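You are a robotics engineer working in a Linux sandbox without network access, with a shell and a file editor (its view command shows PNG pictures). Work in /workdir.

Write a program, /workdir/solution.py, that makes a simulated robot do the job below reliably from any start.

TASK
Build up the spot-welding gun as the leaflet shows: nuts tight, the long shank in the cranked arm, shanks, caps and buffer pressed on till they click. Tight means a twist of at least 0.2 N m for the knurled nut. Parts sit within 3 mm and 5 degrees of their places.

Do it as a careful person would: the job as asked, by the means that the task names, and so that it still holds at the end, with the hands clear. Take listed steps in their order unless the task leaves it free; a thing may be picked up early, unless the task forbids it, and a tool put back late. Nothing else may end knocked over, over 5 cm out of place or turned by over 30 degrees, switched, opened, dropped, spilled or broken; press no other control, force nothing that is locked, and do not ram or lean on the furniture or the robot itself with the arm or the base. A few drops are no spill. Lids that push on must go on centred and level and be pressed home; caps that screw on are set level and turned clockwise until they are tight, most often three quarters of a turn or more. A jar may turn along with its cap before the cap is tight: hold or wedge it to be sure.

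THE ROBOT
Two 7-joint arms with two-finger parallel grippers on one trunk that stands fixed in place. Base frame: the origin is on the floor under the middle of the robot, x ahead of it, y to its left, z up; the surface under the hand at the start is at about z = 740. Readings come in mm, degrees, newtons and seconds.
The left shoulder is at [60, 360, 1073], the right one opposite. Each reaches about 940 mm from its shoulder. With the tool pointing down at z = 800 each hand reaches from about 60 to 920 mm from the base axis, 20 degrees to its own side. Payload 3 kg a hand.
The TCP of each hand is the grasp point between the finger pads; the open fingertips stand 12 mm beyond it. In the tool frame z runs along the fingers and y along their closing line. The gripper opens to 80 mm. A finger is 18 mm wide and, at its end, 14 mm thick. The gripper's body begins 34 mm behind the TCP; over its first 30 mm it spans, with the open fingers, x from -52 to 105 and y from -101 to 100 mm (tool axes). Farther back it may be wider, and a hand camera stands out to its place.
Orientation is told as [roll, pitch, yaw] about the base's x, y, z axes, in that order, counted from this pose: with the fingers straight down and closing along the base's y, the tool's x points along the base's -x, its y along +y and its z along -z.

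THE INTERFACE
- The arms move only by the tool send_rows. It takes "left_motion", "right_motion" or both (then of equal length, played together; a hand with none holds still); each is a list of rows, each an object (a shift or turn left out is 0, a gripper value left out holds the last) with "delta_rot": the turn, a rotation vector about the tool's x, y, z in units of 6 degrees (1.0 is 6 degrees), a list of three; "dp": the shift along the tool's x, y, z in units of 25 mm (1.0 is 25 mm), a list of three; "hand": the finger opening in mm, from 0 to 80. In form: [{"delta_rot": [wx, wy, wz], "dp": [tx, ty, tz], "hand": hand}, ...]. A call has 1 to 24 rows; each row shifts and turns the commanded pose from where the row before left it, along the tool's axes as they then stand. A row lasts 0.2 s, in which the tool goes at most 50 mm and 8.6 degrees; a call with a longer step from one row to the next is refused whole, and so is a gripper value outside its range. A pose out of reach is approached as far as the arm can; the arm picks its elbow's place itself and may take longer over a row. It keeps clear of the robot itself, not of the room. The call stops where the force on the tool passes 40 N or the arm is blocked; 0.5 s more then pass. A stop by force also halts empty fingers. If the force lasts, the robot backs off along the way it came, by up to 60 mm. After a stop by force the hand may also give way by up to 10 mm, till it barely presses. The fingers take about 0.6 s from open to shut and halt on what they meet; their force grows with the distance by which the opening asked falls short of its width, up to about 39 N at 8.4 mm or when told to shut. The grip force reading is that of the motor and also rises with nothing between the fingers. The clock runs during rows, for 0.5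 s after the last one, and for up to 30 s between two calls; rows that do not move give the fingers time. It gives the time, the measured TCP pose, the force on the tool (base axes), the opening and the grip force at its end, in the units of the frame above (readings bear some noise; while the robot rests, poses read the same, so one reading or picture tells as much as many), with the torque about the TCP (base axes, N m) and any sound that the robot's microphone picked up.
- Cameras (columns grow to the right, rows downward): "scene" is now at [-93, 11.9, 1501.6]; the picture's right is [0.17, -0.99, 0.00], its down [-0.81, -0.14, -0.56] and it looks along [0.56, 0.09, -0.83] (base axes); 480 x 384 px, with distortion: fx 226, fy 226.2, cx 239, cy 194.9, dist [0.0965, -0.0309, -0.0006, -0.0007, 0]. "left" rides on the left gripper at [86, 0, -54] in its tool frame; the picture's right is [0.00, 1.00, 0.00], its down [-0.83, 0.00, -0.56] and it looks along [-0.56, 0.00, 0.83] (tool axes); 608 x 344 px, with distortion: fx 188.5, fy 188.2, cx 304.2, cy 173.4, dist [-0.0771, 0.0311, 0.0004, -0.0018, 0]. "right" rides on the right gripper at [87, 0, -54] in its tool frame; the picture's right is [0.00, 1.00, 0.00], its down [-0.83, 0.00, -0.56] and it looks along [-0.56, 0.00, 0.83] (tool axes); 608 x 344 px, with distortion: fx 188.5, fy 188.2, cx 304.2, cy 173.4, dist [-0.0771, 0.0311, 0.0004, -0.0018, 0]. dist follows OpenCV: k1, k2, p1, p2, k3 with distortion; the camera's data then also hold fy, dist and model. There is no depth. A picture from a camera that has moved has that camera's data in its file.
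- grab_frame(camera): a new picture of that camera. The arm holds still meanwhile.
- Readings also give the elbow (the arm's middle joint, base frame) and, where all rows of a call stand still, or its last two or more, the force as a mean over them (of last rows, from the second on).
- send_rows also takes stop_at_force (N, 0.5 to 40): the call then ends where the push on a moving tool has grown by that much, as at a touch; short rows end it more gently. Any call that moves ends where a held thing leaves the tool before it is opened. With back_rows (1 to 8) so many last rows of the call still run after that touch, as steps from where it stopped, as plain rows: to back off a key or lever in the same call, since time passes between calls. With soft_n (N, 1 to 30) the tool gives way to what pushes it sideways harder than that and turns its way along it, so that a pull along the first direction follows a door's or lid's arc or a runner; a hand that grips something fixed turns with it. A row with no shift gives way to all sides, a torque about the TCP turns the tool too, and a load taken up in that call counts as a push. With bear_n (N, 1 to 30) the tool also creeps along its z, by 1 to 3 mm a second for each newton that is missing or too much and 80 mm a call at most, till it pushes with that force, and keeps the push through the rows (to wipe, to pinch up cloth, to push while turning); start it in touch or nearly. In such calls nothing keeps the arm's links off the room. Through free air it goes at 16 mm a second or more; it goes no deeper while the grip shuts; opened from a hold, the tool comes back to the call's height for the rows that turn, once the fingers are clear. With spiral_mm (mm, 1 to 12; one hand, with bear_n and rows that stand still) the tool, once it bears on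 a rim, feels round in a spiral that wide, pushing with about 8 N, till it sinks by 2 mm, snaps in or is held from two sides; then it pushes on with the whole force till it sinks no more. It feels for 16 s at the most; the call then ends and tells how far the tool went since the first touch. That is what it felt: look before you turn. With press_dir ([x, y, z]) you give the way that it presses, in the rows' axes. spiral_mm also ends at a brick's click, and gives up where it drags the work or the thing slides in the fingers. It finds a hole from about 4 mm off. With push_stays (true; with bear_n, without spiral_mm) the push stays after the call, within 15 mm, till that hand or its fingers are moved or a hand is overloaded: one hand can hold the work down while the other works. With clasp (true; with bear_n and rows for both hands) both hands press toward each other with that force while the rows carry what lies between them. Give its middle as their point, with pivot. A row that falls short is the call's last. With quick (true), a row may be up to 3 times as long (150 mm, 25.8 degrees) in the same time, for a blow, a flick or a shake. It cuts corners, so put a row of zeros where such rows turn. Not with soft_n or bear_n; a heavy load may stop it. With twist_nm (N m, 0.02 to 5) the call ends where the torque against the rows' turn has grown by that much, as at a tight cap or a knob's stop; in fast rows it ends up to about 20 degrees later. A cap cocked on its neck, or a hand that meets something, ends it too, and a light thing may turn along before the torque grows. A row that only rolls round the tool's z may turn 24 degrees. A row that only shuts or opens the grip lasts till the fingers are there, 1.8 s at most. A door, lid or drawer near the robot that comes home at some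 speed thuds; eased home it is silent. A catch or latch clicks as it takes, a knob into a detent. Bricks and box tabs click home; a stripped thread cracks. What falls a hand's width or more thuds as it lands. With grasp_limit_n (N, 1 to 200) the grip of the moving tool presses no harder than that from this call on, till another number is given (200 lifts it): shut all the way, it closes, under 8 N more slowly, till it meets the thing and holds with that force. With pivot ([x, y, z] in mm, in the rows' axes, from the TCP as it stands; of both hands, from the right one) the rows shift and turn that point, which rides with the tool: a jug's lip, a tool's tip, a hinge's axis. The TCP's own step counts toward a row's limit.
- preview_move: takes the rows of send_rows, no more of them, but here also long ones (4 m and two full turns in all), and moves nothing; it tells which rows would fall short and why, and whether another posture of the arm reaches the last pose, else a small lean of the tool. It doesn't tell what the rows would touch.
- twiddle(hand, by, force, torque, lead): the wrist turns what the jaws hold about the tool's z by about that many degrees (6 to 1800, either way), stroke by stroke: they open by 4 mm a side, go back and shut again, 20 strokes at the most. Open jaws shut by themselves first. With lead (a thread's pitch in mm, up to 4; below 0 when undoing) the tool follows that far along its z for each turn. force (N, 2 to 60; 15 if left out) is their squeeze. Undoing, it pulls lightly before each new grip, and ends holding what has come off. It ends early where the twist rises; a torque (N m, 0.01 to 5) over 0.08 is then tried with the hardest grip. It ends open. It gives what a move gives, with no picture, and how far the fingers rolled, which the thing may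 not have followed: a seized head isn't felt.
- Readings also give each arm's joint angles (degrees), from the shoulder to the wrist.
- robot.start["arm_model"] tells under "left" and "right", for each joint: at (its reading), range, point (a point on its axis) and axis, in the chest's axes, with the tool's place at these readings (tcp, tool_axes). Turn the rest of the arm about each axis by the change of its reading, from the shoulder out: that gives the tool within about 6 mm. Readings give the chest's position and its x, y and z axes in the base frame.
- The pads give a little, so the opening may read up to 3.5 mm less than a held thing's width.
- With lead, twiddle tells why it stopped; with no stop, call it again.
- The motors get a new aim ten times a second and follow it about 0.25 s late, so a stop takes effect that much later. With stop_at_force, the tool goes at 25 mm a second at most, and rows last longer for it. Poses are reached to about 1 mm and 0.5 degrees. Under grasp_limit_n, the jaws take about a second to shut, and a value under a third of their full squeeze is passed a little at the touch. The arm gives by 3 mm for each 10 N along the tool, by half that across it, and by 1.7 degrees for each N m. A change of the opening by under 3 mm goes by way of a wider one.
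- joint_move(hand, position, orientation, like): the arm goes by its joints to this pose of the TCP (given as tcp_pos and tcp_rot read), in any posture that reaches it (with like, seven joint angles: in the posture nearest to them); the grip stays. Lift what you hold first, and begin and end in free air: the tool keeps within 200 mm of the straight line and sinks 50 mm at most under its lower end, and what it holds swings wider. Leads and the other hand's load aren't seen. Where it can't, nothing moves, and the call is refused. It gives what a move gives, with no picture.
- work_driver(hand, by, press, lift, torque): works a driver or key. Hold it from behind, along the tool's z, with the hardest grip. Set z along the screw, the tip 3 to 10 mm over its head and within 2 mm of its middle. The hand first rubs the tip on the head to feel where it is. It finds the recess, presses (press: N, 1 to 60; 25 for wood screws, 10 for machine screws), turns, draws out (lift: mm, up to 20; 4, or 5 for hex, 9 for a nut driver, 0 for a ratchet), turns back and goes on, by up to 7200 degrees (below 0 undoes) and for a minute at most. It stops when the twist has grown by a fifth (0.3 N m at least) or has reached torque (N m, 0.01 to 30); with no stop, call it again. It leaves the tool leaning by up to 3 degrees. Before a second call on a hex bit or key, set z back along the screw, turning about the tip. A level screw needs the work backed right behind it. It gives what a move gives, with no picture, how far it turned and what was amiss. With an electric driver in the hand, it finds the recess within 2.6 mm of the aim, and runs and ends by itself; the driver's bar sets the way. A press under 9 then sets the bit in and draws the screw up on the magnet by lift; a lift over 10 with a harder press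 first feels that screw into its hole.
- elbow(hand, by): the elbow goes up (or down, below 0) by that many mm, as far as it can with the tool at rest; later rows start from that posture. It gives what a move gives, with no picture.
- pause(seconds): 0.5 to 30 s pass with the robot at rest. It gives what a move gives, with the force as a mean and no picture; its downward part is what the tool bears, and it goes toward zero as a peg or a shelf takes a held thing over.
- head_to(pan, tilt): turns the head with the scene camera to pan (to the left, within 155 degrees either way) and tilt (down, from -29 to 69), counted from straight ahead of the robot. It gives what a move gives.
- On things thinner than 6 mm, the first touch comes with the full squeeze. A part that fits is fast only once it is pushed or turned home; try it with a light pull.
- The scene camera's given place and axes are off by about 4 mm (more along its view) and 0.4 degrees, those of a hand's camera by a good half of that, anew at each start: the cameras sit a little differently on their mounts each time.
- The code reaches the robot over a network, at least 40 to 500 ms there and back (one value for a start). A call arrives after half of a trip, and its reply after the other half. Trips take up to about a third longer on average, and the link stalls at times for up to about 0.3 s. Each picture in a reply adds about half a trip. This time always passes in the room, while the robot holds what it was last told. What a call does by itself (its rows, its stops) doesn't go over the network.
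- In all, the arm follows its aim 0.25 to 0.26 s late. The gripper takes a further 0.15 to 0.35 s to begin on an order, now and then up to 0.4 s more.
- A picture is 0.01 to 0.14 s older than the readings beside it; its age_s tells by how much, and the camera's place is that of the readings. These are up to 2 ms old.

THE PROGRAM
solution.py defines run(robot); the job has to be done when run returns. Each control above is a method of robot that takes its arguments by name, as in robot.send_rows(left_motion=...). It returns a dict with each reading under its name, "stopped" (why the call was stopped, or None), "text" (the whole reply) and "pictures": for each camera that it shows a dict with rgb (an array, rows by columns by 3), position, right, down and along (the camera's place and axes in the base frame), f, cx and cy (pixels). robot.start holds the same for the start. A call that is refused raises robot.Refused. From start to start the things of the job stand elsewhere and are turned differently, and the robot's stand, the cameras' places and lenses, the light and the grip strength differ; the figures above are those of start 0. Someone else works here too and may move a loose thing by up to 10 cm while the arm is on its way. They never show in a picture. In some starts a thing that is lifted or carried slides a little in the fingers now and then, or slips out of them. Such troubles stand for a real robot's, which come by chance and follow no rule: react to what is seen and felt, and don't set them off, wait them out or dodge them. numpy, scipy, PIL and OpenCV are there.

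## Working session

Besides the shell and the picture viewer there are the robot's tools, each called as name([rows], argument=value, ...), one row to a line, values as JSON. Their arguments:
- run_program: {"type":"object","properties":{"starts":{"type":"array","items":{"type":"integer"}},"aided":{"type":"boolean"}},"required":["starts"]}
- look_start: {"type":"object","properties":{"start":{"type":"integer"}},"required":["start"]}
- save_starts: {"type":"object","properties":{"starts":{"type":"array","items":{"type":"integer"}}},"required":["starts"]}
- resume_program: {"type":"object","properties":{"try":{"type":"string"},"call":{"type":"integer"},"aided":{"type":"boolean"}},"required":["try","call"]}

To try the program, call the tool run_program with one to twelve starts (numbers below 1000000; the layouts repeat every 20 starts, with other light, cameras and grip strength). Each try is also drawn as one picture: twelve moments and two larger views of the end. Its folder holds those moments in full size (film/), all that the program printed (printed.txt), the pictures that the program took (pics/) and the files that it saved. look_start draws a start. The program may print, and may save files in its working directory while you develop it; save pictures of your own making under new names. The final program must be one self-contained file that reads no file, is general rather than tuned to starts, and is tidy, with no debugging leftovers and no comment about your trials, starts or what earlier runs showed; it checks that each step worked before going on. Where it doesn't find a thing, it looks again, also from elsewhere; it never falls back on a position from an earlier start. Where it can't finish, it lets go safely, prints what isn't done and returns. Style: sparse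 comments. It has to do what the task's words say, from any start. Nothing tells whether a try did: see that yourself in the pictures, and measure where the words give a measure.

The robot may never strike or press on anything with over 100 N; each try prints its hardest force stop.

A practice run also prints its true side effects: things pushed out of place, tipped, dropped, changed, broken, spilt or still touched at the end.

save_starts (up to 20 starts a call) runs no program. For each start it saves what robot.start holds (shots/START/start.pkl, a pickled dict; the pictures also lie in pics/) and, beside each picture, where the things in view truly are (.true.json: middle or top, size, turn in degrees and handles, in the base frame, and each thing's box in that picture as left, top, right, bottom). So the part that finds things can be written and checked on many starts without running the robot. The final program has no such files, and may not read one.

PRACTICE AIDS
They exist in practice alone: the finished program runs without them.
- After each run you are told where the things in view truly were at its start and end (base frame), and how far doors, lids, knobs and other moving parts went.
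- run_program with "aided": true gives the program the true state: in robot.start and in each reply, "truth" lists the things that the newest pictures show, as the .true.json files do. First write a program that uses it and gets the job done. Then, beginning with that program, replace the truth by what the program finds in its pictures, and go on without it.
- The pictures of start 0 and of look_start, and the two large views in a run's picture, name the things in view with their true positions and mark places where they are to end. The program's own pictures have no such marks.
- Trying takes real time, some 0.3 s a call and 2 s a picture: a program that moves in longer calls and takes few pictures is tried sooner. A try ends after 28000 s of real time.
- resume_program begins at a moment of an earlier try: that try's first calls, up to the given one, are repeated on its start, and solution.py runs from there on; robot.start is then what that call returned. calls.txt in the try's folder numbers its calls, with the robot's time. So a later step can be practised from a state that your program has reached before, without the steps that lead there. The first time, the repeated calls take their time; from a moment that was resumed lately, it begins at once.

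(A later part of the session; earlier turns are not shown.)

```bash
cd /workdir && python lg.py 020_start87 4,5,6 | cut -c1-220; python lg.py 020_start87 6 i | cut -c1-200 | head -90; cat sh2.py | head -30
```

```text
STEP 4 washer t415.8 pic36
 choose 5.8 fit L31/0 y-180 washer [788.1 -33.8 756.8] t0 <T[-0.1 -0.2 0.2] t0> 4s
  approach p37 q0.75 off [-0.1 0.0 0.1] 0.0  <T[-0.0 -0.3 0.1] t0>
  take gap 32.8/34.0 q0.61  <T[0.1 -0.4 0.5] t1>
  hold p39 1.10/0.61 [0.0 0.0 0.0] [0.0 0.0 0.0]  <T[0.2 -1.3 -0.9] t1>
  push calls 25 at [0.8 -0.2 1.5] drop 0 misses  [] pitch 33
  seen [40] h0.2 q0.86  <T[-0.4 -0.5 0.5] t0>
  fast []
STEP 5 sleeve t483.9 pic40
 choose 31.2 relay L-11/-6 y6 sleeve [862.9 146.8 749.6] t89 <T[-0.9 -0.8 -0.6] t90> 19s
  approach p41 q0.26 off [0.0 0.0 0.0] 0.0  <T[-0.9 -0.8 -0.6] t90>
 !search sleeve [862.9 146.8 749.6]
 !review 3 last p44 forgot [] found ['sleeve [861.9 147.2 750.1] t91 <T[0.1 -1.2 -1.1] t90>'] missing []
 !take failed
 choose 34.6 relay L-11/-7 y7 sleeve [861.9 147.2 750.1] t91 <T[0.1 -1.2 -1.1] t90> 19s
  approach p45 q0.43 off [0.0 0.0 0.0] 0.0  <T[0.1 -1.2 -1.1] t90>
  take gap 17.7/19.6 q0.00 
 !set_down
 !search sleeve [549.4 149.8 750.8]
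 !review 3 last p49 forgot [] found ['sleeve [550.0 151.2 749.6] t89 <T[0.0 -1.2 -0.6] t90>'] missing []
 choose 8.8 relay R-25/0 y1 sleeve [550.0 151.2 749.6] t89 <T[0.0 -1.2 -0.6] t90> 10s
  elbow sag 161
  approach p50 q0.77 off [0.1 -0.5 -0.0] -1.7  <T[-0.1 -0.7 -0.6] t90>
  take gap 17.8/19.6 q0.69  <T[-1.3 -0.2 -0.7] t90>
 !set_down
 !search sleeve [550.7 149.5 755.8]
 !review 3 last p54 forgot [] found ['sleeve [548.4 151.8 754.8] t0 <T[-0.4 -0.8 0.2] t180>'] missing []
 choose 0.5 fit L0/0 y-15 sleeve [548.4 151.8 754.8] t0 <T[-0.4 -0.8 0.2] t180> 1s
  approach p55 q0.63 off [-0.4 0.3 0.0] 0.0  <T[0.0 -1.1 0.2] t180>
  take gap 19.2/19.6 q0.76  <T[0.1 -0.5 -0.3] t180>
  hold p57 0.84/0.76 [0.0 0.0 0.0] [0.0 0.0 0.0]  <T[-0.0 -1.2 -0.6] t180>
  push calls 27 at [-0.3 0.4 1.2] drop 0 misses  [] pitch 1
  seen [58] h-0.4 q0.38 
  fast []
STEP 6 cranked arm t739.9 pic58
 choose 0.5 fit L0/0 y-64 cranked arm [568.2 600.7 760.1] t0 0s
  approach p59 q0.68 off [0.1 0.1 0.2] 0.1 
  take gap 7.3/7.6 q0.62 
  hold p61 1.10/0.68 [0.1 -0.2 -0.6] [-0.0 0.3 -0.1] 
 !push failed calls 23 at [0.8 1.2 7.8] drop 0 misses  [] pitch 1
 !hold p62 0.94/0.68 [0.4 -0.5 7.8] [0.3 -0.3 -1.6] 
  push calls 24 at [0.5 -0.5 0.4] drop 0 misses  [] pitch 0
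  hold p63 1.09/0.74 [0.5 -0.2 -0.4] [0.2 -0.4 -0.4] 
  seen [64] h0.7 q0.72 
  fast []
STEP 6 cranked arm t739.9 pic58
 choose 0.5 fit L0/0 y-64 cranked arm [568.2 600.7 760.1] t0 0s
  approach p59 q0.68 off [0.1 0.1 0.2] 0.1 
  take gap 7.3/7.6 q0.62 
  hold p61 1.10/0.68 [0.1 -0.2 -0.6] [-0.0 0.3 -0.1] 
    . at [0.4 0.3 59.4] F [0.4 -0.4 -3.4] 
    . at [0.3 -0.1 54.3] F [-0.1 0.3 0.5] 
    . at [0.2 0.1 52.7] F [-0.3 0.9 0.0] 
    . at [0.2 -0.0 52.2] F [0.2 0.4 -0.0] 
    . at [0.0 -0.0 50.7] F [-0.8 1.1 -0.2] 
    . at [-0.8 0.2 49.4] F [-0.0 0.4 0.2] 
    . at [0.1 -0.9 48.3] F [-0.0 0.2 -1.1] 
    . at [-0.1 0.3 47.5] F [-0.4 -0.3 -0.2] 
    . at [0.1 -0.6 42.2] F [-0.4 1.0 -1.0] 
    . at [1.2 -0.6 38.0] F [-1.8 0.7 0.2] 
    . at [0.8 0.6 37.0] F [-0.1 -0.7 0.1] 
    . at [-0.1 -0.6 35.5] F [0.5 0.9 -0.2] 
    . at [0.0 0.1 33.8] F [-0.1 -0.5 -0.3] 
    . at [0.8 0.2 32.2] F [-0.2 1.9 -0.6] 
    . at [0.8 0.6 26.1] F [-0.7 1.3 -1.2] 
    . at [0.7 0.9 20.0] F [-0.2 0.4 -0.6] 
    . at [0.7 -0.1 14.1] F [0.5 0.4 0.2] 
    . at [1.5 0.2 8.3] F [-0.0 0.4 -0.7] 
    . at [1.0 1.0 8.0] F [-1.8 0.2 6.5] 
    . at [0.9 1.1 7.9] F [0.8 0.0 7.8] 
    . at [0.9 1.1 7.9] F [1.0 1.4 9.1] 
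    . at [0.9 1.1 8.0] F [-1.0 0.1 10.7] 
    . at [0.8 1.2 7.8] F [0.7 -1.8 13.9] 
 !push failed calls 23 at [0.8 1.2 7.8] drop 0 misses  [] pitch 1
 !hold p62 0.94/0.68 [0.4 -0.5 7.8] [0.3 -0.3 -1.6] 
    . at [0.0 0.3 59.1] F [-0.3 1.4 -0.7] 
    . at [-1.4 0.4 54.3] F [-0.3 -0.6 -0.0] 
    . at [0.1 -0.5 52.9] F [0.6 -1.1 0.3] 
    . at [0.3 -0.3 51.9] F [1.1 0.3 1.3] 
    . at [0.3 -1.1 50.6] F [-0.3 -1.4 0.2] 
    . at [0.4 0.8 50.0] F [0.0 -1.0 0.6] 
    . at [0.4 -0.0 48.1] F [0.2 -0.7 1.0] 
    . at [0.4 -0.0 46.4] F [-0.4 -0.4 0.6] 
    . at [0.2 -0.1 39.0] F [0.0 -1.7 -0.6] 
    . at [0.3 -0.0 37.9] F [-0.5 -0.9 0.4] 
    . at [0.1 0.1 37.1] F [0.6 -0.8 0.7] 
    . at [0.4 -0.7 36.3] F [0.4 -0.3 0.8] 
    . at [0.3 -0.8 34.9] F [0.4 -1.3 0.2] 
    . at [0.1 0.5 33.3] F [0.5 -0.9 0.5] 
    . at [0.3 -0.7 32.9] F [-0.2 -1.0 0.1] 
    . at [0.5 -0.4 25.8] F [0.5 -1.3 0.3] 
    . at [0.3 -1.5 20.1] F [0.8 -1.1 0.6] 
    . at [0.2 -1.2 13.9] F [-0.3 -0.8 -0.1] 
    . at [-1.2 0.3 8.7] F [-0.3 -1.0 -0.8] 
    . at [0.5 0.4 3.1] F [-0.1 -0.7 0.6] 
    . at [0.2 0.4 1.4] F [-0.6 -1.4 0.1] 
    . at [-0.3 -0.5 0.7] F [0.5 -1.3 1.6] 
    . at [0.3 -0.5 0.4] F [-0.4 -0.8 4.5] 
    . at [0.5 -0.5 0.4] F [-1.0 -0.8 3.5] 
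  push calls 24 at [0.5 -0.5 0.4] drop 0 misses  [] pitch 0
  hold p63 1.09/0.74 [0.5 -0.2 -0.4] [0.2 -0.4 -0.4] 
  seen [64] h0.7 q0.72 
  fast []
"python sh2.py RUN 'start:pic start:pic ...' [scale cols w h plain]"
from dev import *
a=sys.argv; s,cols,w,h=(int(x) for x in (a[3:7] or (2,3,240,200))); ims=[]
for it_ in a[2].split():
    st,i=it_.split(':'); i=int(i); run=f'{a[1]}_start{st}'; I=pickle.load(open(f'runs/{run}/items.pkl','rb')); v=rec(run,i); it=I.get(i,[])[-1:]
    c=v.project(apply(it[-1][1],SHAPES[it[-1][0]].centre)) if it else v.size/2
    lo=np.clip(c-np.array((w,h))/2,0,v.size-(w,h)).astype(int); bx=np.r_[lo,lo+(w,h)]
    if it and not a[7:]:
        im=gam(zoom(np.clip(v.img,0,255).astype(np.uint8),s,list(bx)),.7); n,T,_=it[0]
        for p in (v.project(apply(T,SHAPES[n].P[seen_edges(v,SHAPES[n],T,(),500)]))-lo+.5)*s-.5: cv2.circle(im,(int(p[0]*8),int(p[1]*8)),6,(0,255,0),-1,cv2.LINE_AA,3)
    else: im=gam(zoom(np.clip(v.img,0,255).astype(np.uint8),s,list(bx)),.7)
    ims.append(im)
sheet(ims,cols,'v/a.png',a[2].split())
```

View /workdir/runs/020_start87/film.png

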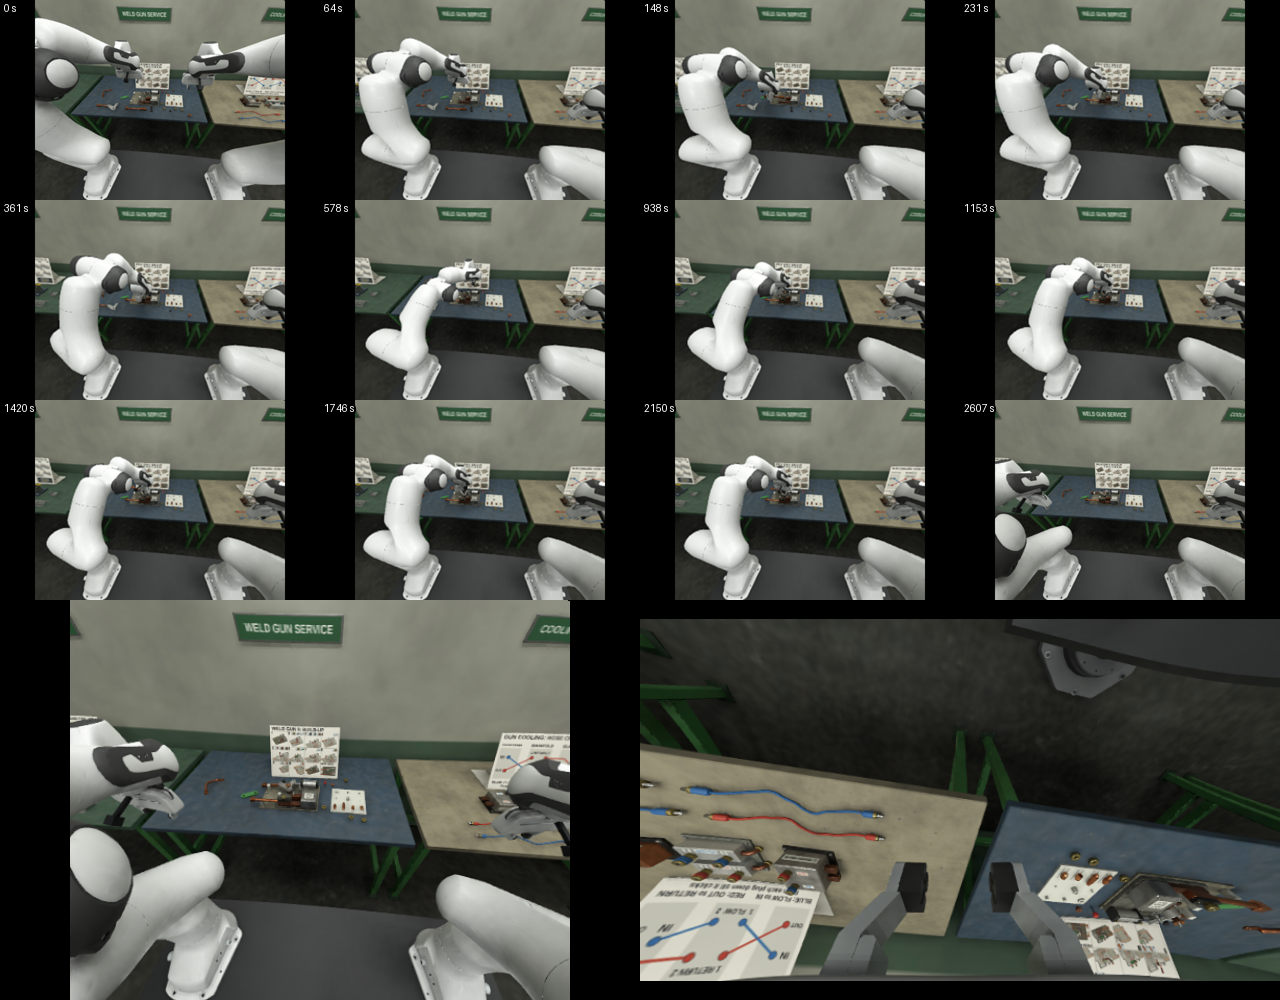

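```bash
cd /workdir && export OMP_NUM_THREADS=1 PYTHONPATH=.:$PYTHONPATH; python lg.py 020_start87 7 | cut -c1-200 | head -24; python lg.py 020_start87 7 v | awk '/!shake/{c++} c==1' | head -48 | cut -c1-260; python lg.py 020_start87 7 | cut -c1-200 | tail -52
```

```text
STEP 7 large bush t837.6 pic64
 choose 2.1 fit L0/0 y-59 large bush [515.2 -239.9 751.2] t0 1s
  approach p65 q0.87 off [0.0 -0.2 -0.0] 0.0 
  take gap 28.2/30.0 q0.81 
  hold p67 0.78/0.81 [0.0 0.0 0.0] [0.0 0.0 0.0] 
 !push calls 27 at [-0.3 0.3 20.0] drop 3 misses [0.2 0.1] [-0.1 0.2] [] pitch 0
 !shake
  hub p68 [0.1 0.5] 0.3
  seen [69] h19.5 q0.65 
  hub p69 [0.6 1.3] 1.3
  seen [70] h20.0 q0.57 
  hub p70 [-0.1 0.1] 0.3
  seen [71] h20.3 q0.36 
  hub p71 [-1.1 0.6] -0.8
 !seen [] h0.0 q0.05 
 !seen [72, 73] h40.4 q0.23 
 !search large bush [746.4 240.5 775.0]
  register p76 host [0.2 -1.0 35.0] -2.1 
 !review 3 last p76 forgot [] found ['large bush [741.6 241.5 825.3] t34'] missing []
 !not fast []
 choose 3.4 fit L-24/0 y-7 large bush [741.6 241.5 825.3] t34 1s
  approach p77 q0.83 off [0.3 -0.1 -0.0] -0.6 
  take gap 28.9/30.0 q0.68 
  hold p79 1.00/0.68 [0.0 0.0 0.0] [0.0 0.0 0.0] 
 !shake
    [517] l 1  t898.7 [746.1 239.6 875.0] r[0.1 0.2 -15.2] F[-0.4 -0.2 -0.4] M[-0.02 0.02 -0.03] gap 36.9 gf 0.1 q[13 39 -4 91 3 50 -7] 
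    [518] l 14  t902.2 [764.2 275.0 824.0] r[0.1 0.1 61.0] F[0.4 1.1 0.4] M[0.01 0.0 0.01] gap 41.8 gf 0.0 q[21 48 -18 86 17 49 58] 
    [519] pic 68 left
  hub p68 [0.1 0.5] 0.3
    [520] l 5 {'stop_at_force': 6} t904.4 [766.6 273.3 809.4] r[0.1 0.1 61.0] F[-0.1 -0.4 0.1] M[0.0 -0.02 -0.02] gap 41.8 gf 0.1 q[21 50 -17 85 18 48 58] 
    [521] l 1  t905.2 [765.6 275.2 809.5] r[0.1 0.1 61.0] F[0.1 0.4 0.5] M[-0.02 0.03 -0.02] gap 41.8 gf 0.1 q[21 50 -17 86 18 48 58] 
    [522] l 1  t906.0 [764.6 274.3 808.9] r[0.1 0.1 61.0] F[0.5 -1.3 -0.8] M[0.04 -0.01 0.01] gap 41.8 gf 0.1 q[21 49 -17 86 18 47 58] 
    [523] l 7 {'stop_at_force': 5} t908.0 [764.7 273.2 792.0] r[0.1 0.1 61.0] F[-0.2 0.8 0.1] M[0.02 0.01 -0.02] gap 41.8 gf 0.0 q[20 51 -16 85 18 46 58] 
    [524] l 2  t910.0 [764.7 273.2 792.1] r[0.1 0.1 61.0] F[1.1 1.0 -0.1] M[0.04 0.02 -0.01] gap 33.3 gf 43.7 q[20 51 -16 85 18 46 58] 
    [525] pic 69 left
  seen [69] h19.5 q0.65 
  hub p69 [0.6 1.3] 1.3
    [526] l 1  t911.6 [763.4 273.6 792.0] r[0.1 0.2 60.5] F[0.4 0.9 -1.3] M[0.0 -0.01 0.04] gap 33.3 gf 44.5 q[20 51 -16 86 18 46 58] 
    [527] l 1  t912.5 [763.2 273.4 792.3] r[-0.3 0.1 60.0] F[0.0 -0.2 -4.5] M[-0.08 0.02 0.0] gap 33.3 gf 43.6 q[20 51 -16 86 18 45 57] 
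    [528] l 19 {'stop_at_force': 20} t916.9 [764.3 273.8 792.0] r[-0.3 0.0 60.0] F[-1.4 0.6 -3.4] M[-0.06 0.04 0.0] gap 33.3 gf 44.0 q[20 51 -16 86 18 46 57] 
    [529] pic 70 left
  seen [70] h20.0 q0.57 
  hub p70 [-0.1 0.1] 0.3
    [530] l 1  t918.5 [763.3 273.4 793.4] r[-0.1 -0.1 59.6] F[0.6 0.8 -4.0] M[-0.12 0.01 -0.04] gap 33.3 gf 43.7 q[20 51 -16 86 18 46 57] 
    [531] l 19 {'stop_at_force': 20} t922.9 [762.3 272.8 794.2] r[-0.2 0.0 59.7] F[-0.6 0.1 -3.1] M[-0.08 0.0 0.03] gap 33.3 gf 43.4 q[20 50 -16 86 18 46 57] 
    [532] pic 71 left
  seen [71] h20.3 q0.36 
  hub p71 [-1.1 0.6] -0.8
    [533] l 1  t924.6 [762.1 272.8 794.7] r[-0.2 0.2 60.2] F[1.1 0.2 -4.2] M[-0.08 0.01 0.02] gap 33.3 gf 44.1 q[20 50 -16 86 18 46 57] 
    [534] l 1  t925.4 [761.9 273.0 795.8] r[-0.4 -0.4 60.4] F[3.0 2.2 -5.2] M[-0.07 0.04 0.06] gap 33.3 gf 44.3 q[21 50 -17 87 18 45 58] 
    [535] l 1  t926.2 [761.7 273.1 795.8] r[-0.2 -0.2 60.7] F[4.1 1.7 -5.5] M[-0.04 -0.03 0.15] gap 33.3 gf 43.8 q[21 50 -17 87 18 45 58] 
    [536] l 1  t927.0 [761.6 273.2 795.9] r[-0.2 -0.2 60.9] F[7.5 3.2 -6.1] M[-0.02 -0.02 0.23] gap 33.3 gf 44.1 q[21 50 -17 87 18 45 58] 
    [537] l 1  t927.9 [761.5 273.3 795.8] r[-0.4 0.0 60.9] F[10.2 5.9 -7.8] M[0.05 -0.17 0.27] gap 33.3 gf 44.3 q[21 50 -16 87 18 45 58] 
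    [538] l 1  t928.7 [761.6 273.2 796.1] r[-0.2 -0.2 60.7] F[11.6 7.8 -7.7] M[0.07 -0.09 0.3] gap 33.3 gf 44.0 q[21 50 -17 87 18 45 58] 
    [539] l 1  t929.5 [761.7 273.1 796.0] r[-0.3 -0.1 60.5] F[10.0 9.8 -4.9] M[0.0 -0.05 0.22] gap 33.3 gf 44.0 q[21 50 -16 87 18 45 58] 
    [540] l 1  t930.3 [761.7 273.1 796.0] r[-0.4 -0.1 60.7] F[10.2 10.7 -3.5] M[-0.04 -0.04 0.16] gap 33.3 gf 43.9 q[21 50 -16 87 18 45 58] 
    [541] l 1  t931.1 [761.6 273.1 795.9] r[-0.6 -0.1 60.9] F[16.0 12.6 -1.0] M[-0.05 -0.04 0.33] gap 33.3 gf 44.2 q[21 50 -16 87 18 45 58] 
    [542] l 1  t932.0 [761.9 273.0 795.9] r[-0.4 0.0 60.5] F[15.5 12.6 -1.9] M[-0.03 -0.13 0.32] gap 33.3 gf 44.5 q[21 50 -16 87 18 45 58] 
    [543] l 1  t932.8 [761.7 273.0 795.9] r[-0.5 -0.1 60.7] F[19.9 14.9 -1.5] M[-0.06 -0.1 0.47] gap 33.3 gf 43.5 q[21 50 -16 87 18 45 58] 
    [544] l 1  t933.6 [762.2 272.3 795.3] r[-0.2 0.0 60.5] F[19.1 18.5 0.8] M[0.02 -0.2 0.37] gap 33.3 gf 44.2 q[21 50 -16 87 18 45 58] 
    [545] l 19 {'stop_at_force': 20} t938.0 [761.0 271.9 794.2] r[-0.1 -0.1 60.6] F[18.4 14.3 -2.8] M[0.05 -0.18 0.35] gap 33.7 gf 44.1 q[21 50 -16 87 18 45 58] 
    [546] l 2  t940.8 [761.1 271.8 791.9] r[0.0 -0.2 60.6] F[-0.5 0.0 -0.6] M[-0.01 0.05 -0.01] gap 41.2 gf 0.0 q[21 51 -16 87 18 45 58] 
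    [547] l 3  t942.0 [755.4 268.1 825.0] r[0.4 -0.2 60.1] F[10.2 8.4 -3.6] M[0.05 -0.15 0.25] gap 42.1 gf 2.7 q[22 46 -17 89 16 48 59] 
 !seen [] h0.0 q0.05 
    [548] l 3  t943.4 [767.8 262.1 854.2] r[0.0 0.8 49.4] F[-0.5 -1.0 -0.4] M[0.05 -0.01 -0.01] gap 79.9 gf 0.0 q[20 45 -15 85 14 52 49] 
    [549] l 1  t944.2 [771.3 267.9 853.9] r[0.0 0.1 49.9] F[0.3 -0.2 0.1] M[0.0 -0.04 0.02] gap 79.9 gf 0.1 q[20 46 -16 85 14 52 50] 
    [550] pic 72 left
    [551] l 1  t945.4 [770.3 267.7 873.9] r[0.0 0.2 49.9] F[-1.0 0.0 -0.1] M[-0.01 -0.02 -0.03] gap 79.9 gf 0.0 q[20 44 -16 85 14 53 50] 
    [552] l 21  t950.3 [741.0 203.4 852.5] r[0.1 0.3 -99.9] F[0.1 0.0 -0.5] M[0.0 0.03 -0.01] gap 79.9 gf 0.0 q[3 42 12 91 -11 48 -80] 
    [553] pic 73 left
 !seen [72, 73] h40.4 q0.23 
 !search large bush [746.4 240.5 775.0]
  hub p140 [1.7 0.6] -4.7
  seen [141] h16.1 q0.55 
  hub p141 [1.7 0.1] -5.9
  seen [142] h15.6 q0.54 
  hub p142 [-0.7 -0.7] -2.3
  seen [143] h16.4 q0.44 
  hub p143 [-1.0 -0.7] -2.7
 !seen [] h0.0 q0.05 
 !seen [144, 145] h14.6 q0.81 
 !not fast []
 !shake
  hub p146 [1.6 0.7] -3.1
  seen [147] h15.8 q0.57 
  hub p147 [1.8 -0.7] -3.4
  seen [148] h14.7 q0.51 
  hub p148 [-1.7 -0.5] -4.1
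  seen [149] h13.3 q0.61 
  hub p149 [-2.0 -0.8] -3.4
 !seen [] h0.0 q0.05 
 !seen [150, 151] h15.0 q0.84 
 !not fast []
 !shake
  hub p152 [1.1 1.3] -2.5
  seen [153] h15.7 q0.59 
  hub p153 [2.0 -0.7] 0.6
  seen [154] h16.0 q0.64 
  hub p154 [1.7 -0.5] -1.6
  seen [155] h15.5 q0.60 
  hub p155 [0.3 -1.0] -2.0
 !seen [] h0.0 q0.05 
 !seen [156, 157] h11.9 q0.82 
 !not fast []
 !shake
  hub p158 [0.9 1.3] -2.4
  seen [159] h12.9 q0.60 
  hub p159 [0.3 1.5] -5.3
  seen [160] h12.6 q0.60 
  hub p160 [-1.2 -0.3] -2.7
  seen [161] h15.6 q0.36 
  hub p161 [-1.5 -0.7] -3.4
 !seen [] h0.0 q0.05 
 !seen [162, 163] h14.5 q0.85 
 !not fast []
 choose 7.5 fit L0/0 y15 large bush [746.6 241.1 800.6] t0 5s
  approach p164 q0.74 off [-0.0 -0.0 -0.0] 0.0 
 !heavy [ 2.8  2.1 -8.3]
 !search large bush [746.6 241.2 775.0]
  register p168 host [1.4 -0.5 35.0] -4.3 
 !review 3 last p168 forgot [] found ['large bush [746.8 241.2 806.4] t0'] missing []
 !take failed
END calls 1734 pics 168 sim 2606.5 real 3436 cpu 311 MB 271
Traceback (most recent call last):
  File "/workdir/lg.py", line 12, in <module>
    print(re.sub(r"'stopped': .stopped in ","",l)[:330])
    ~~~~~^^^^^^^^^^^^^^^^^^^^^^^^^^^^^^^^^^^^^^^^^^^^^^^
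BrokenPipeError: [Errno 32] Broken pipe
```

```bash
cd /workdir && for s in 76 77 78 79 80 81 82 84 85 86; do echo == $s; python lg.py 020_start$s 7 | grep -v 'approach\|take gap\|review\|search\|set_down' | cut -c1-150; done
```

```text
== 76
STEP 7 large bush t625.0 pic50
 choose 1.5 fit L0/0 y-59 large bush [342.6 -109.0 752.6] t0 <T[0.4 0.0 -0.6] t0> 1s
  elbow sag 103
  elbow sag 66
  hold p53 0.78/0.74 [0.0 0.0 0.0] [0.0 0.0 0.0]  <T[1.2 0.3 -0.5] t0>
  push calls 26 at [-0.2 -0.3 3.6] drop 3 misses  [] pitch 0
  seen [54] h1.7 q0.82  <T[0.5 -0.2 1.0] t1>
  fast []
== 77
STEP 7 large bush t716.4 pic64
 choose 1.5 fit L0/0 y-59 large bush [381.1 -159.9 752.6] t0 <T[-0.1 -1.1 -0.6] t0> 1s
  hold p67 0.69/0.72 [0.0 0.0 0.0] [0.0 0.0 0.0]  <T[0.6 -0.3 -1.4] t1>
 !push calls 35 at [-0.5 -0.0 3.7] drop 3 misses [0.4 0.5] [] pitch 0
  seen [68] h1.3 q0.85  <T[0.0 0.0 0.7] t0>
  fast []
== 78
STEP 7 large bush t808.1 pic63
 choose 1.6 fit L0/0 y-29 large bush [437.9 -258.1 752.3] t0 <T[0.1 0.1 -0.3] t0> 1s
  hold p66 0.74/0.74 [0.0 0.0 0.0] [0.0 0.0 0.0]  <T[-0.7 1.0 -0.4] t1>
 !push calls 28 at [-0.1 0.0 20.7] drop 3 misses [0.7 0.2] [-0.1 -0.0] [] pitch 1
 !shake
  hub p67 [1.7 2.4] 2.6
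  seen [68] h20.6 q0.51  <T[-0.5 0.4 20.1] t3>
  hub p68 [2.0 2.7] 3.0
  seen [69] h4.4 q0.82  <T[-0.5 1.4 3.1] t0>
  hub p69 [-1.9 2.1] 0.6
  seen [70] h5.2 q0.89  <T[-0.5 0.4 5.1] t0>
  hub p70 [-0.1 0.4] 3.3
 !seen [] h0.0 q0.05  <T[-0.5 0.4 5.1] t0>
 !seen [71, 72] h0.7 q0.85  <T[-0.5 0.4 1.1] t0>
  fast []
== 79
STEP 7 large bush t697.2 pic59
 choose 1.9 fit R0/0 y0 large bush [419.7 -341.4 752.8] t0 <T[0.3 0.4 -0.8] t0> 1s
  elbow sag 117
 !travel failed right [645.8 89.6 880.7] [558.8 -197.8 858.6] stopped in row 8 (right hand): the held thing left the tool
 !bring failed gap 0.1
 choose 8.7 fit L37/16 y-151 large bush [452.6 -314.5 751.8] t73 <T[0.4 0.5 -0.8] t73> 4s
  elbow sag 118
  hold p67 0.87/0.73 [0.0 0.0 0.0] [0.0 0.0 0.0]  <T[0.5 -0.1 -1.3] t2>
 !push calls 29 at [-0.8 -0.1 21.2] drop 3 misses [0.3 0.5] [-0.3 0.2] [] pitch 33
 !shake
  elbow sag 139
  hub p68 [1.3 1.9] 1.2
  seen [69] h20.3 q0.51  <T[0.0 1.1 19.8] t3>
  hub p69 [1.6 3.0] 1.3
  seen [70] h2.7 q0.87  <T[0.0 1.1 1.8] t1>
  hub p70 [-0.3 2.1] 0.7
 !seen [] h0.0 q0.05  <T[0.0 1.1 1.8] t1>
  elbow sag 128
 !seen [71, 72] h0.5 q0.86  <T[0.0 1.1 0.8] t0>
  fast []
== 80
STEP 7 large bush t679.4 pic55
 choose 2.4 fit L9/0 y-90 large bush [502.0 -92.9 752.6] t0 <T[0.0 -0.1 -0.6] t0> 1s
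  hold p58 0.91/0.64 [0.0 0.0 0.0] [0.0 0.0 0.0]  <T[-0.4 0.5 -0.9] t0>
 !push calls 29 at [-0.4 0.4 20.6] drop 3 misses [0.5 0.1] [0.0 0.2] [] pitch 10
 !shake
  elbow sag 162
  hub p59 [0.5 0.2] 0.3
  seen [60] h19.7 q0.48  <T[0.2 -0.0 17.8] t1>
  hub p60 [-0.0 -0.9] -0.2
  seen [61] h2.3 q0.58  <T[0.2 -0.0 0.8] t0>
  hub p61 [-0.3 0.1] 0.3
 !seen [] h0.0 q0.05  <T[0.2 -0.0 0.8] t0>
  elbow sag 68
 !seen [62, 63] h1.1 q0.84  <T[0.2 -0.0 0.8] t1>
  fast []
== 81
STEP 7 large bush t825.4 pic60
 choose 3.4 fit L0/0 y-29 large bush [758.6 14.4 752.1] t0 <T[0.4 0.6 -0.1] t0> 1s
  hold p63 57.29/0.00 [0.0 0.0 0.0] [0.0 0.0 0.0]  <T[-0.2 1.4 -0.7] t0>
 !push calls 28 at [-1.3 0.0 20.6] drop 3 misses [-0.8 -0.5] [0.1 -0.2] [] pitch 0
 !shake
  hub p64 [0.3 3.5] 0.4
  seen [65] h20.7 q0.51  <T[0.0 0.8 20.0] t3>
  hub p65 [0.6 3.9] 0.5
  seen [66] h3.2 q0.83  <T[0.0 0.8 2.0] t1>
  hub p66 [-0.4 1.7] 0.3
  seen [67] h3.0 q0.85  <T[0.0 0.8 3.0] t0>
  hub p67 [-0.1 -0.7] -0.9
 !seen [] h0.0 q0.05  <T[0.0 0.8 3.0] t0>
  elbow sag 75
 !seen [68, 69] h0.9 q0.86  <T[0.0 0.8 1.0] t0>
  fast []
== 82
STEP 7 large bush t593.3 pic49
 choose 40.0 relay R38/0 y-180 large bush [684.9 145.1 752.8] t180 <T[0.1 -0.1 -0.8] t180> 13s
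  elbow sag 87
  elbow sag 85
 choose 7.9 fit L37/16 y-264 large bush [405.1 337.8 751.9] t73 <T[-0.1 0.2 -0.9] t73> 4s
  hold p57 0.92/0.67 [0.0 0.0 0.0] [0.0 0.0 0.0]  <T[0.2 0.5 -0.3] t0>
  push calls 29 at [-0.5 -0.2 4.5] drop 3 misses  [] pitch 33
  seen [58] h1.2 q0.91  <T[0.4 0.3 1.0] t1>
  fast []
== 84
STEP 7 large bush t747.8 pic59
 choose 1.5 fit R0/0 y15 large bush [653.6 -156.2 751.8] t0 <T[0.4 0.2 0.2] t0> 1s
  elbow sag 71
  hold p62 0.89/0.75 [0.0 0.0 0.0] [0.0 0.0 0.0]  <T[0.4 0.9 0.2] t0>
  push calls 33 at [0.4 0.6 3.8] drop 3 misses  [] pitch 0
  seen [63] h1.5 q0.93  <T[-0.1 0.4 1.6] t1>
  fast []
== 85
STEP 7 large bush t750.3 pic56
 choose 9.2 relay L31/0 y-89 large bush [526.2 3.9 751.4] t73 <T[-0.2 -0.9 -0.4] t73> 11s
  elbow sag 170
  elbow sag 86
  elbow sag 84
 choose 1.5 fit L0/0 y-59 large bush [326.8 -100.9 751.6] t0 <T[0.2 -0.1 0.4] t0> 1s
  hold p64 0.79/0.83 [0.0 0.0 0.0] [0.0 0.0 0.0]  <T[0.7 0.4 0.1] t0>
 !push calls 32 at [0.3 0.5 3.7] drop 3 misses [0.4 0.4] [] pitch 0
  seen [65] h1.2 q0.91  <T[0.3 0.1 1.7] t1>
  fast []
== 86
STEP 7 large bush t727.3 pic49
 choose 1.5 fit L0/0 y-59 large bush [331.1 -271.6 751.9] t0 <T[-0.1 0.6 0.1] t0> 1s
  hold p52 0.89/0.78 [0.0 0.0 0.0] [0.0 0.0 0.0]  <T[-0.5 0.9 -0.9] t0>
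  push calls 25 at [0.4 -0.1 3.5] drop 3 misses  [] pitch 0
  seen [53] h1.5 q0.89  <T[-0.2 0.1 0.8] t1>
  fast []
```

```bash
cd /workdir && export OMP_NUM_THREADS=1 PYTHONPATH=.:$PYTHONPATH; python sh2.py 020 '87:64 87:68 87:69 87:70 87:71 87:72 87:73 87:76 87:85 87:144 87:145 87:168' 2 3 260 200 plain; cat src/b_model.py
```

```text
# ---------------------------------------------------------------- the things on the bench
# Gun frame: origin on the bench under the pivot post, x toward the transformer, y toward the cylinder.
# Each part goes to its place along its own -z.

STUDS = {'clamp': (-6, -100, 81), 'pivot': (0, 0, 86), 'post': (64, 0, 86), 'terminal': (38, -54, 75)}
CRANK_STUD = (-59.5, 32)
LINK = (8, 62)
CRANK_END = (-173.7, 39.3)
FAR_LUG = (-97.7, 85.9)
PEG = (-44, 67)

GUN = Shape([
    Solid(box(-145.5, 169.5, -122, 87, 0, 9), 'steel'),
    Solid(box(-62, 165.5, -117, 83.2, 8, 20.5, 10), 'steel'),
    Solid(box(84, 161, -114, -36, 19, 72, 4), 'steel', edges=False),
    Solid(box(-40, 84.5, -113, -87.3, 19, 35), 'copper'),
    Solid(box(25, 84.5, -66.8, -41.3, 19, 55), 'copper'),
    Solid(box(-50, -34.2, -57.8, -40.2, 19, 55.3), 'white'),
    Solid(box(-135.9, -120.1, -109, -91.2, 8, 37.3), 'white'),
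    Solid(box(-135.9, -120.1, 27, 44.8, 8, 37.3), 'white'),
    Solid(post(*LINK, 10.7, 35, 44.3), 'steel'),
    Solid(rod((17, 62, 39), (60, 62, 39), 4), 'steel', edges=False),
    Solid(box(59, 161, 44, 80, 19, 61), 'black', edges=False),
    *[Solid(post(x, 0, 14.7, 19, 29.8), 'steel') for x in (0, 64)],
    *[Solid(post(x, 0, 6, 29, 71), 'steel') for x in (0, 64)],
    *[Solid(post(x, y, 3.8, 31, z), 'steel', edges=False) for x, y, z in STUDS.values()],
    *[Solid(post(x, -100, 3, 31, 66), 'steel', edges=False) for x in (-28, 16)],
    Solid(post(*PEG, 3, 19, 47.5), 'steel', edges=False),
    *[Solid(post(-133.5, y, 7, 8, 14), 'steel', edges=False) for y in (-61, -1)],
], [outline_mark([(100.8, -93.9, 72.8), (147, -93.9, 72.8), (147, -53.8, 72.8), (100.8, -53.8, 72.8)]),
    hole((*LINK, 44.3), 4.7)])

GUN_SPACE = Solid(box(-195, 170, -122, 87, 0, 90), edges=False)

CRADLES = (-72, -24, 24, 72)
TRAY = Shape([
    Solid(box(-95, 95, -94, 94, 0, 8), 'white'),
    *[Solid(box(x + dx - 1.2, x + dx + 1.2, -84, -37, 7, 11), 'steel', edges=False) for x in CRADLES for dx in (-7, 7)],
    *[Solid(post(x, y, r, 7, z), 'steel', edges=False) for x, y, r, z in
      ((-67, 66, 5.5, 20), (-67, 66, 9, 15), (0, 66, 5.5, 24), (67, 66, 5, 24), (-67, 4, 3.5, 20), (67, 4, 3, 14), (0, 4, 7, 28))],
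])

LEAFLET = Shape([Solid([(x, y, z) for x in (-212, 212) for y, z in ((0, 0), (162, 263), (230, 0))])])


def bush_shape(flange, body, bore_r, height):
    return Shape([Solid(post(0, 0, flange, height - 4, height), 'copper'), Solid(post(0, 0, body, 0, height - 3), 'copper')],
                 bore(0, 0, bore_r, 0, height))


def shank_shape(body):
    return Shape([Solid(lathe((4.3, 0), (5.5, 2), (5.6, 16)), 'copper'), Solid(post(0, 0, 8, 15.3, 15.3 + body), 'copper'),
                  Solid(lathe((5.5, 15 + body), (5.4, 21 + body), (4.3, 22.7 + body)), 'copper')])


def three_holes(height):
    return [rim for x, r in ((-22, 3.8), (0, 5), (22, 3.8)) for rim in bore(x, 0, r, 0, height)]


def shunt_shape():
    path = [(-33, 0), (-55, 0), (-70, 1.5), (-82.5, 6), (-91.5, 14.5), (-96.5, 27), (-97.7, 40), (-97.7, 53)]
    solids = [box(-23, 11.7, -10.8, 10.8, 0, 4.2, 3), box(-108.5, -86.9, 62.9, 97.6, 0, 4.2, 3),
              rod((-19, 0, 7), (-33.5, 0, 7), 7.3), rod((-97.7, 67, 7), (-97.7, 52.5, 7), 7.3)]
    for a, b in zip(np.array(path), path[1:]):
        solids.append(rod((*(a - unit(b - a)), 7), (*(b + unit(b - a)), 7), 6.7))
    return Shape([Solid(s, 'copper') for s in solids], bore(0, 0, 4.8, 0, 4.2) + bore(*FAR_LUG, 4.8, 0, 4.2))


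SHAPES = {
    'straight arm': Shape([Solid(box(-32.7, 32.7, -12, 12, 0, 20, 2.5), 'copper'),
                           Solid(rod((-157, 0, 10), (-32, 0, 10), 8), 'copper'),
                           Solid(box(-180, -156.4, -12, 12, 0, 20), 'copper')],
                          three_holes(20) + [hole((-168.2, 12, 10), 6, Y)]),
    'clamp plate': Shape([Solid(box(-33, 33, -12, 12, 0, 10, 2.5), 'black')], three_holes(10)),
    'nut': Shape([Solid(post(0, 0, 12.6, 5, 14.6), 'brass'), Solid(post(0, 0, 8, 0, 6), 'brass')], bore(0, 0, 4.9, 0, 14.6)),
    'buffer': Shape([Solid(lathe((9, 0), (9, 17), (7, 19)), 'black')], [hole((0, 0, 0), 3.6, -Z), hole((0, 0, 19), 7)]),
    'washer': Shape([Solid(post(0, 0, 17, 0, 4.8), 'copper')], bore(0, 0, 6.8, 0, 4.8)),
    'sleeve': Shape([Solid(post(0, 0, 9.8, 0, 30), 'grey')], bore(0, 0, 6.6, 0, 30)),
    'cranked arm': Shape([Solid(prism(np.vstack([circle(0, 0, 18.7), circle(-64.8, 36, 14)]), 0, 20), 'silver'),
                          Solid(prism(np.vstack([circle(0, 0, 12.4), circle(*LINK, 12.4)]), 10, 20), 'silver'),
                          Solid(rod((-163, 36, 10), (-66, 36, 10), 8), 'copper'),
                          Solid(box(-186, -162.4, 24, 48, 0, 20), 'copper'),
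                          Solid(post(*CRANK_STUD, 3.8, 19, 40), 'steel')],
                         bore(0, 0, 9.6, 0, 20) + bore(*LINK, 6.5, 10, 20) + [hole((-174.2, 24, 10), 6, -Y)]),
    'large bush': bush_shape(15, 8.7, 6.4, 24),
    'small bush': bush_shape(10, 5.7, 4.5, 14),
    'pin': Shape([Solid(post(0, 0, 9, 27.5, 38), 'red'), Solid(post(0, 0, 3.9, 0, 28), 'steel')]),
    'side plate': Shape([Solid(prism(np.vstack([circle(-32, 0, 16), circle(32, 0, 16)]), 0, 9.8), 'green')],
                        bore(-32, 0, 6.5, 0, 9.8) + bore(32, 0, 6.5, 0, 9.8)),
    'shunt': shunt_shape(),
    'short shank': shank_shape(14.6),
    'long shank': shank_shape(28),
    'cap': Shape([Solid(lathe((8, 0), (8, 13), (7.4, 16.5), (5.8, 19.7), (3, 22.3)), 'copper')], [hole((0, 0, 0), 5.8, -Z)]),
}


def finger_solids(gap):
    solids = []
    for side in (-1, 1):
        def section(half, inner, outer, z):
            return [(x, side * (gap / 2 + y), z) for x in (-half, half) for y in (inner, outer)]
        solids.append(section(9, 0, 14, 12) + section(9, 0, 15, -5))
        solids.append(section(9, 6, 15, -4) + section(10.5, 12, 27, -30) + section(10.5, 12, 27, -35))
        solids.append(section(10.5, 0, 27, -26) + section(10.5, 0, 27, -35))
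    return [Solid(np.array(s, float), edges=False) for s in solids]


HAND_BODY = [Solid(s, edges=False) for s in (
    np.vstack([box(-19, 19, -90, 90, -35, -34), box(-24, 24, -103, 103, -55, -50), box(-32, 32, -103, 103, -130, -100)]),
    box(-52.5, -20, -17, 17, -78, -40),
    np.array([(x, y, z) for y in (-16, 16) for x, z in ((20, -84), (20, -106), (74, -58), (96, -45), (112, -68), (92, -86))]),
    post(0, 0, 62, -300, -125),
)]
```

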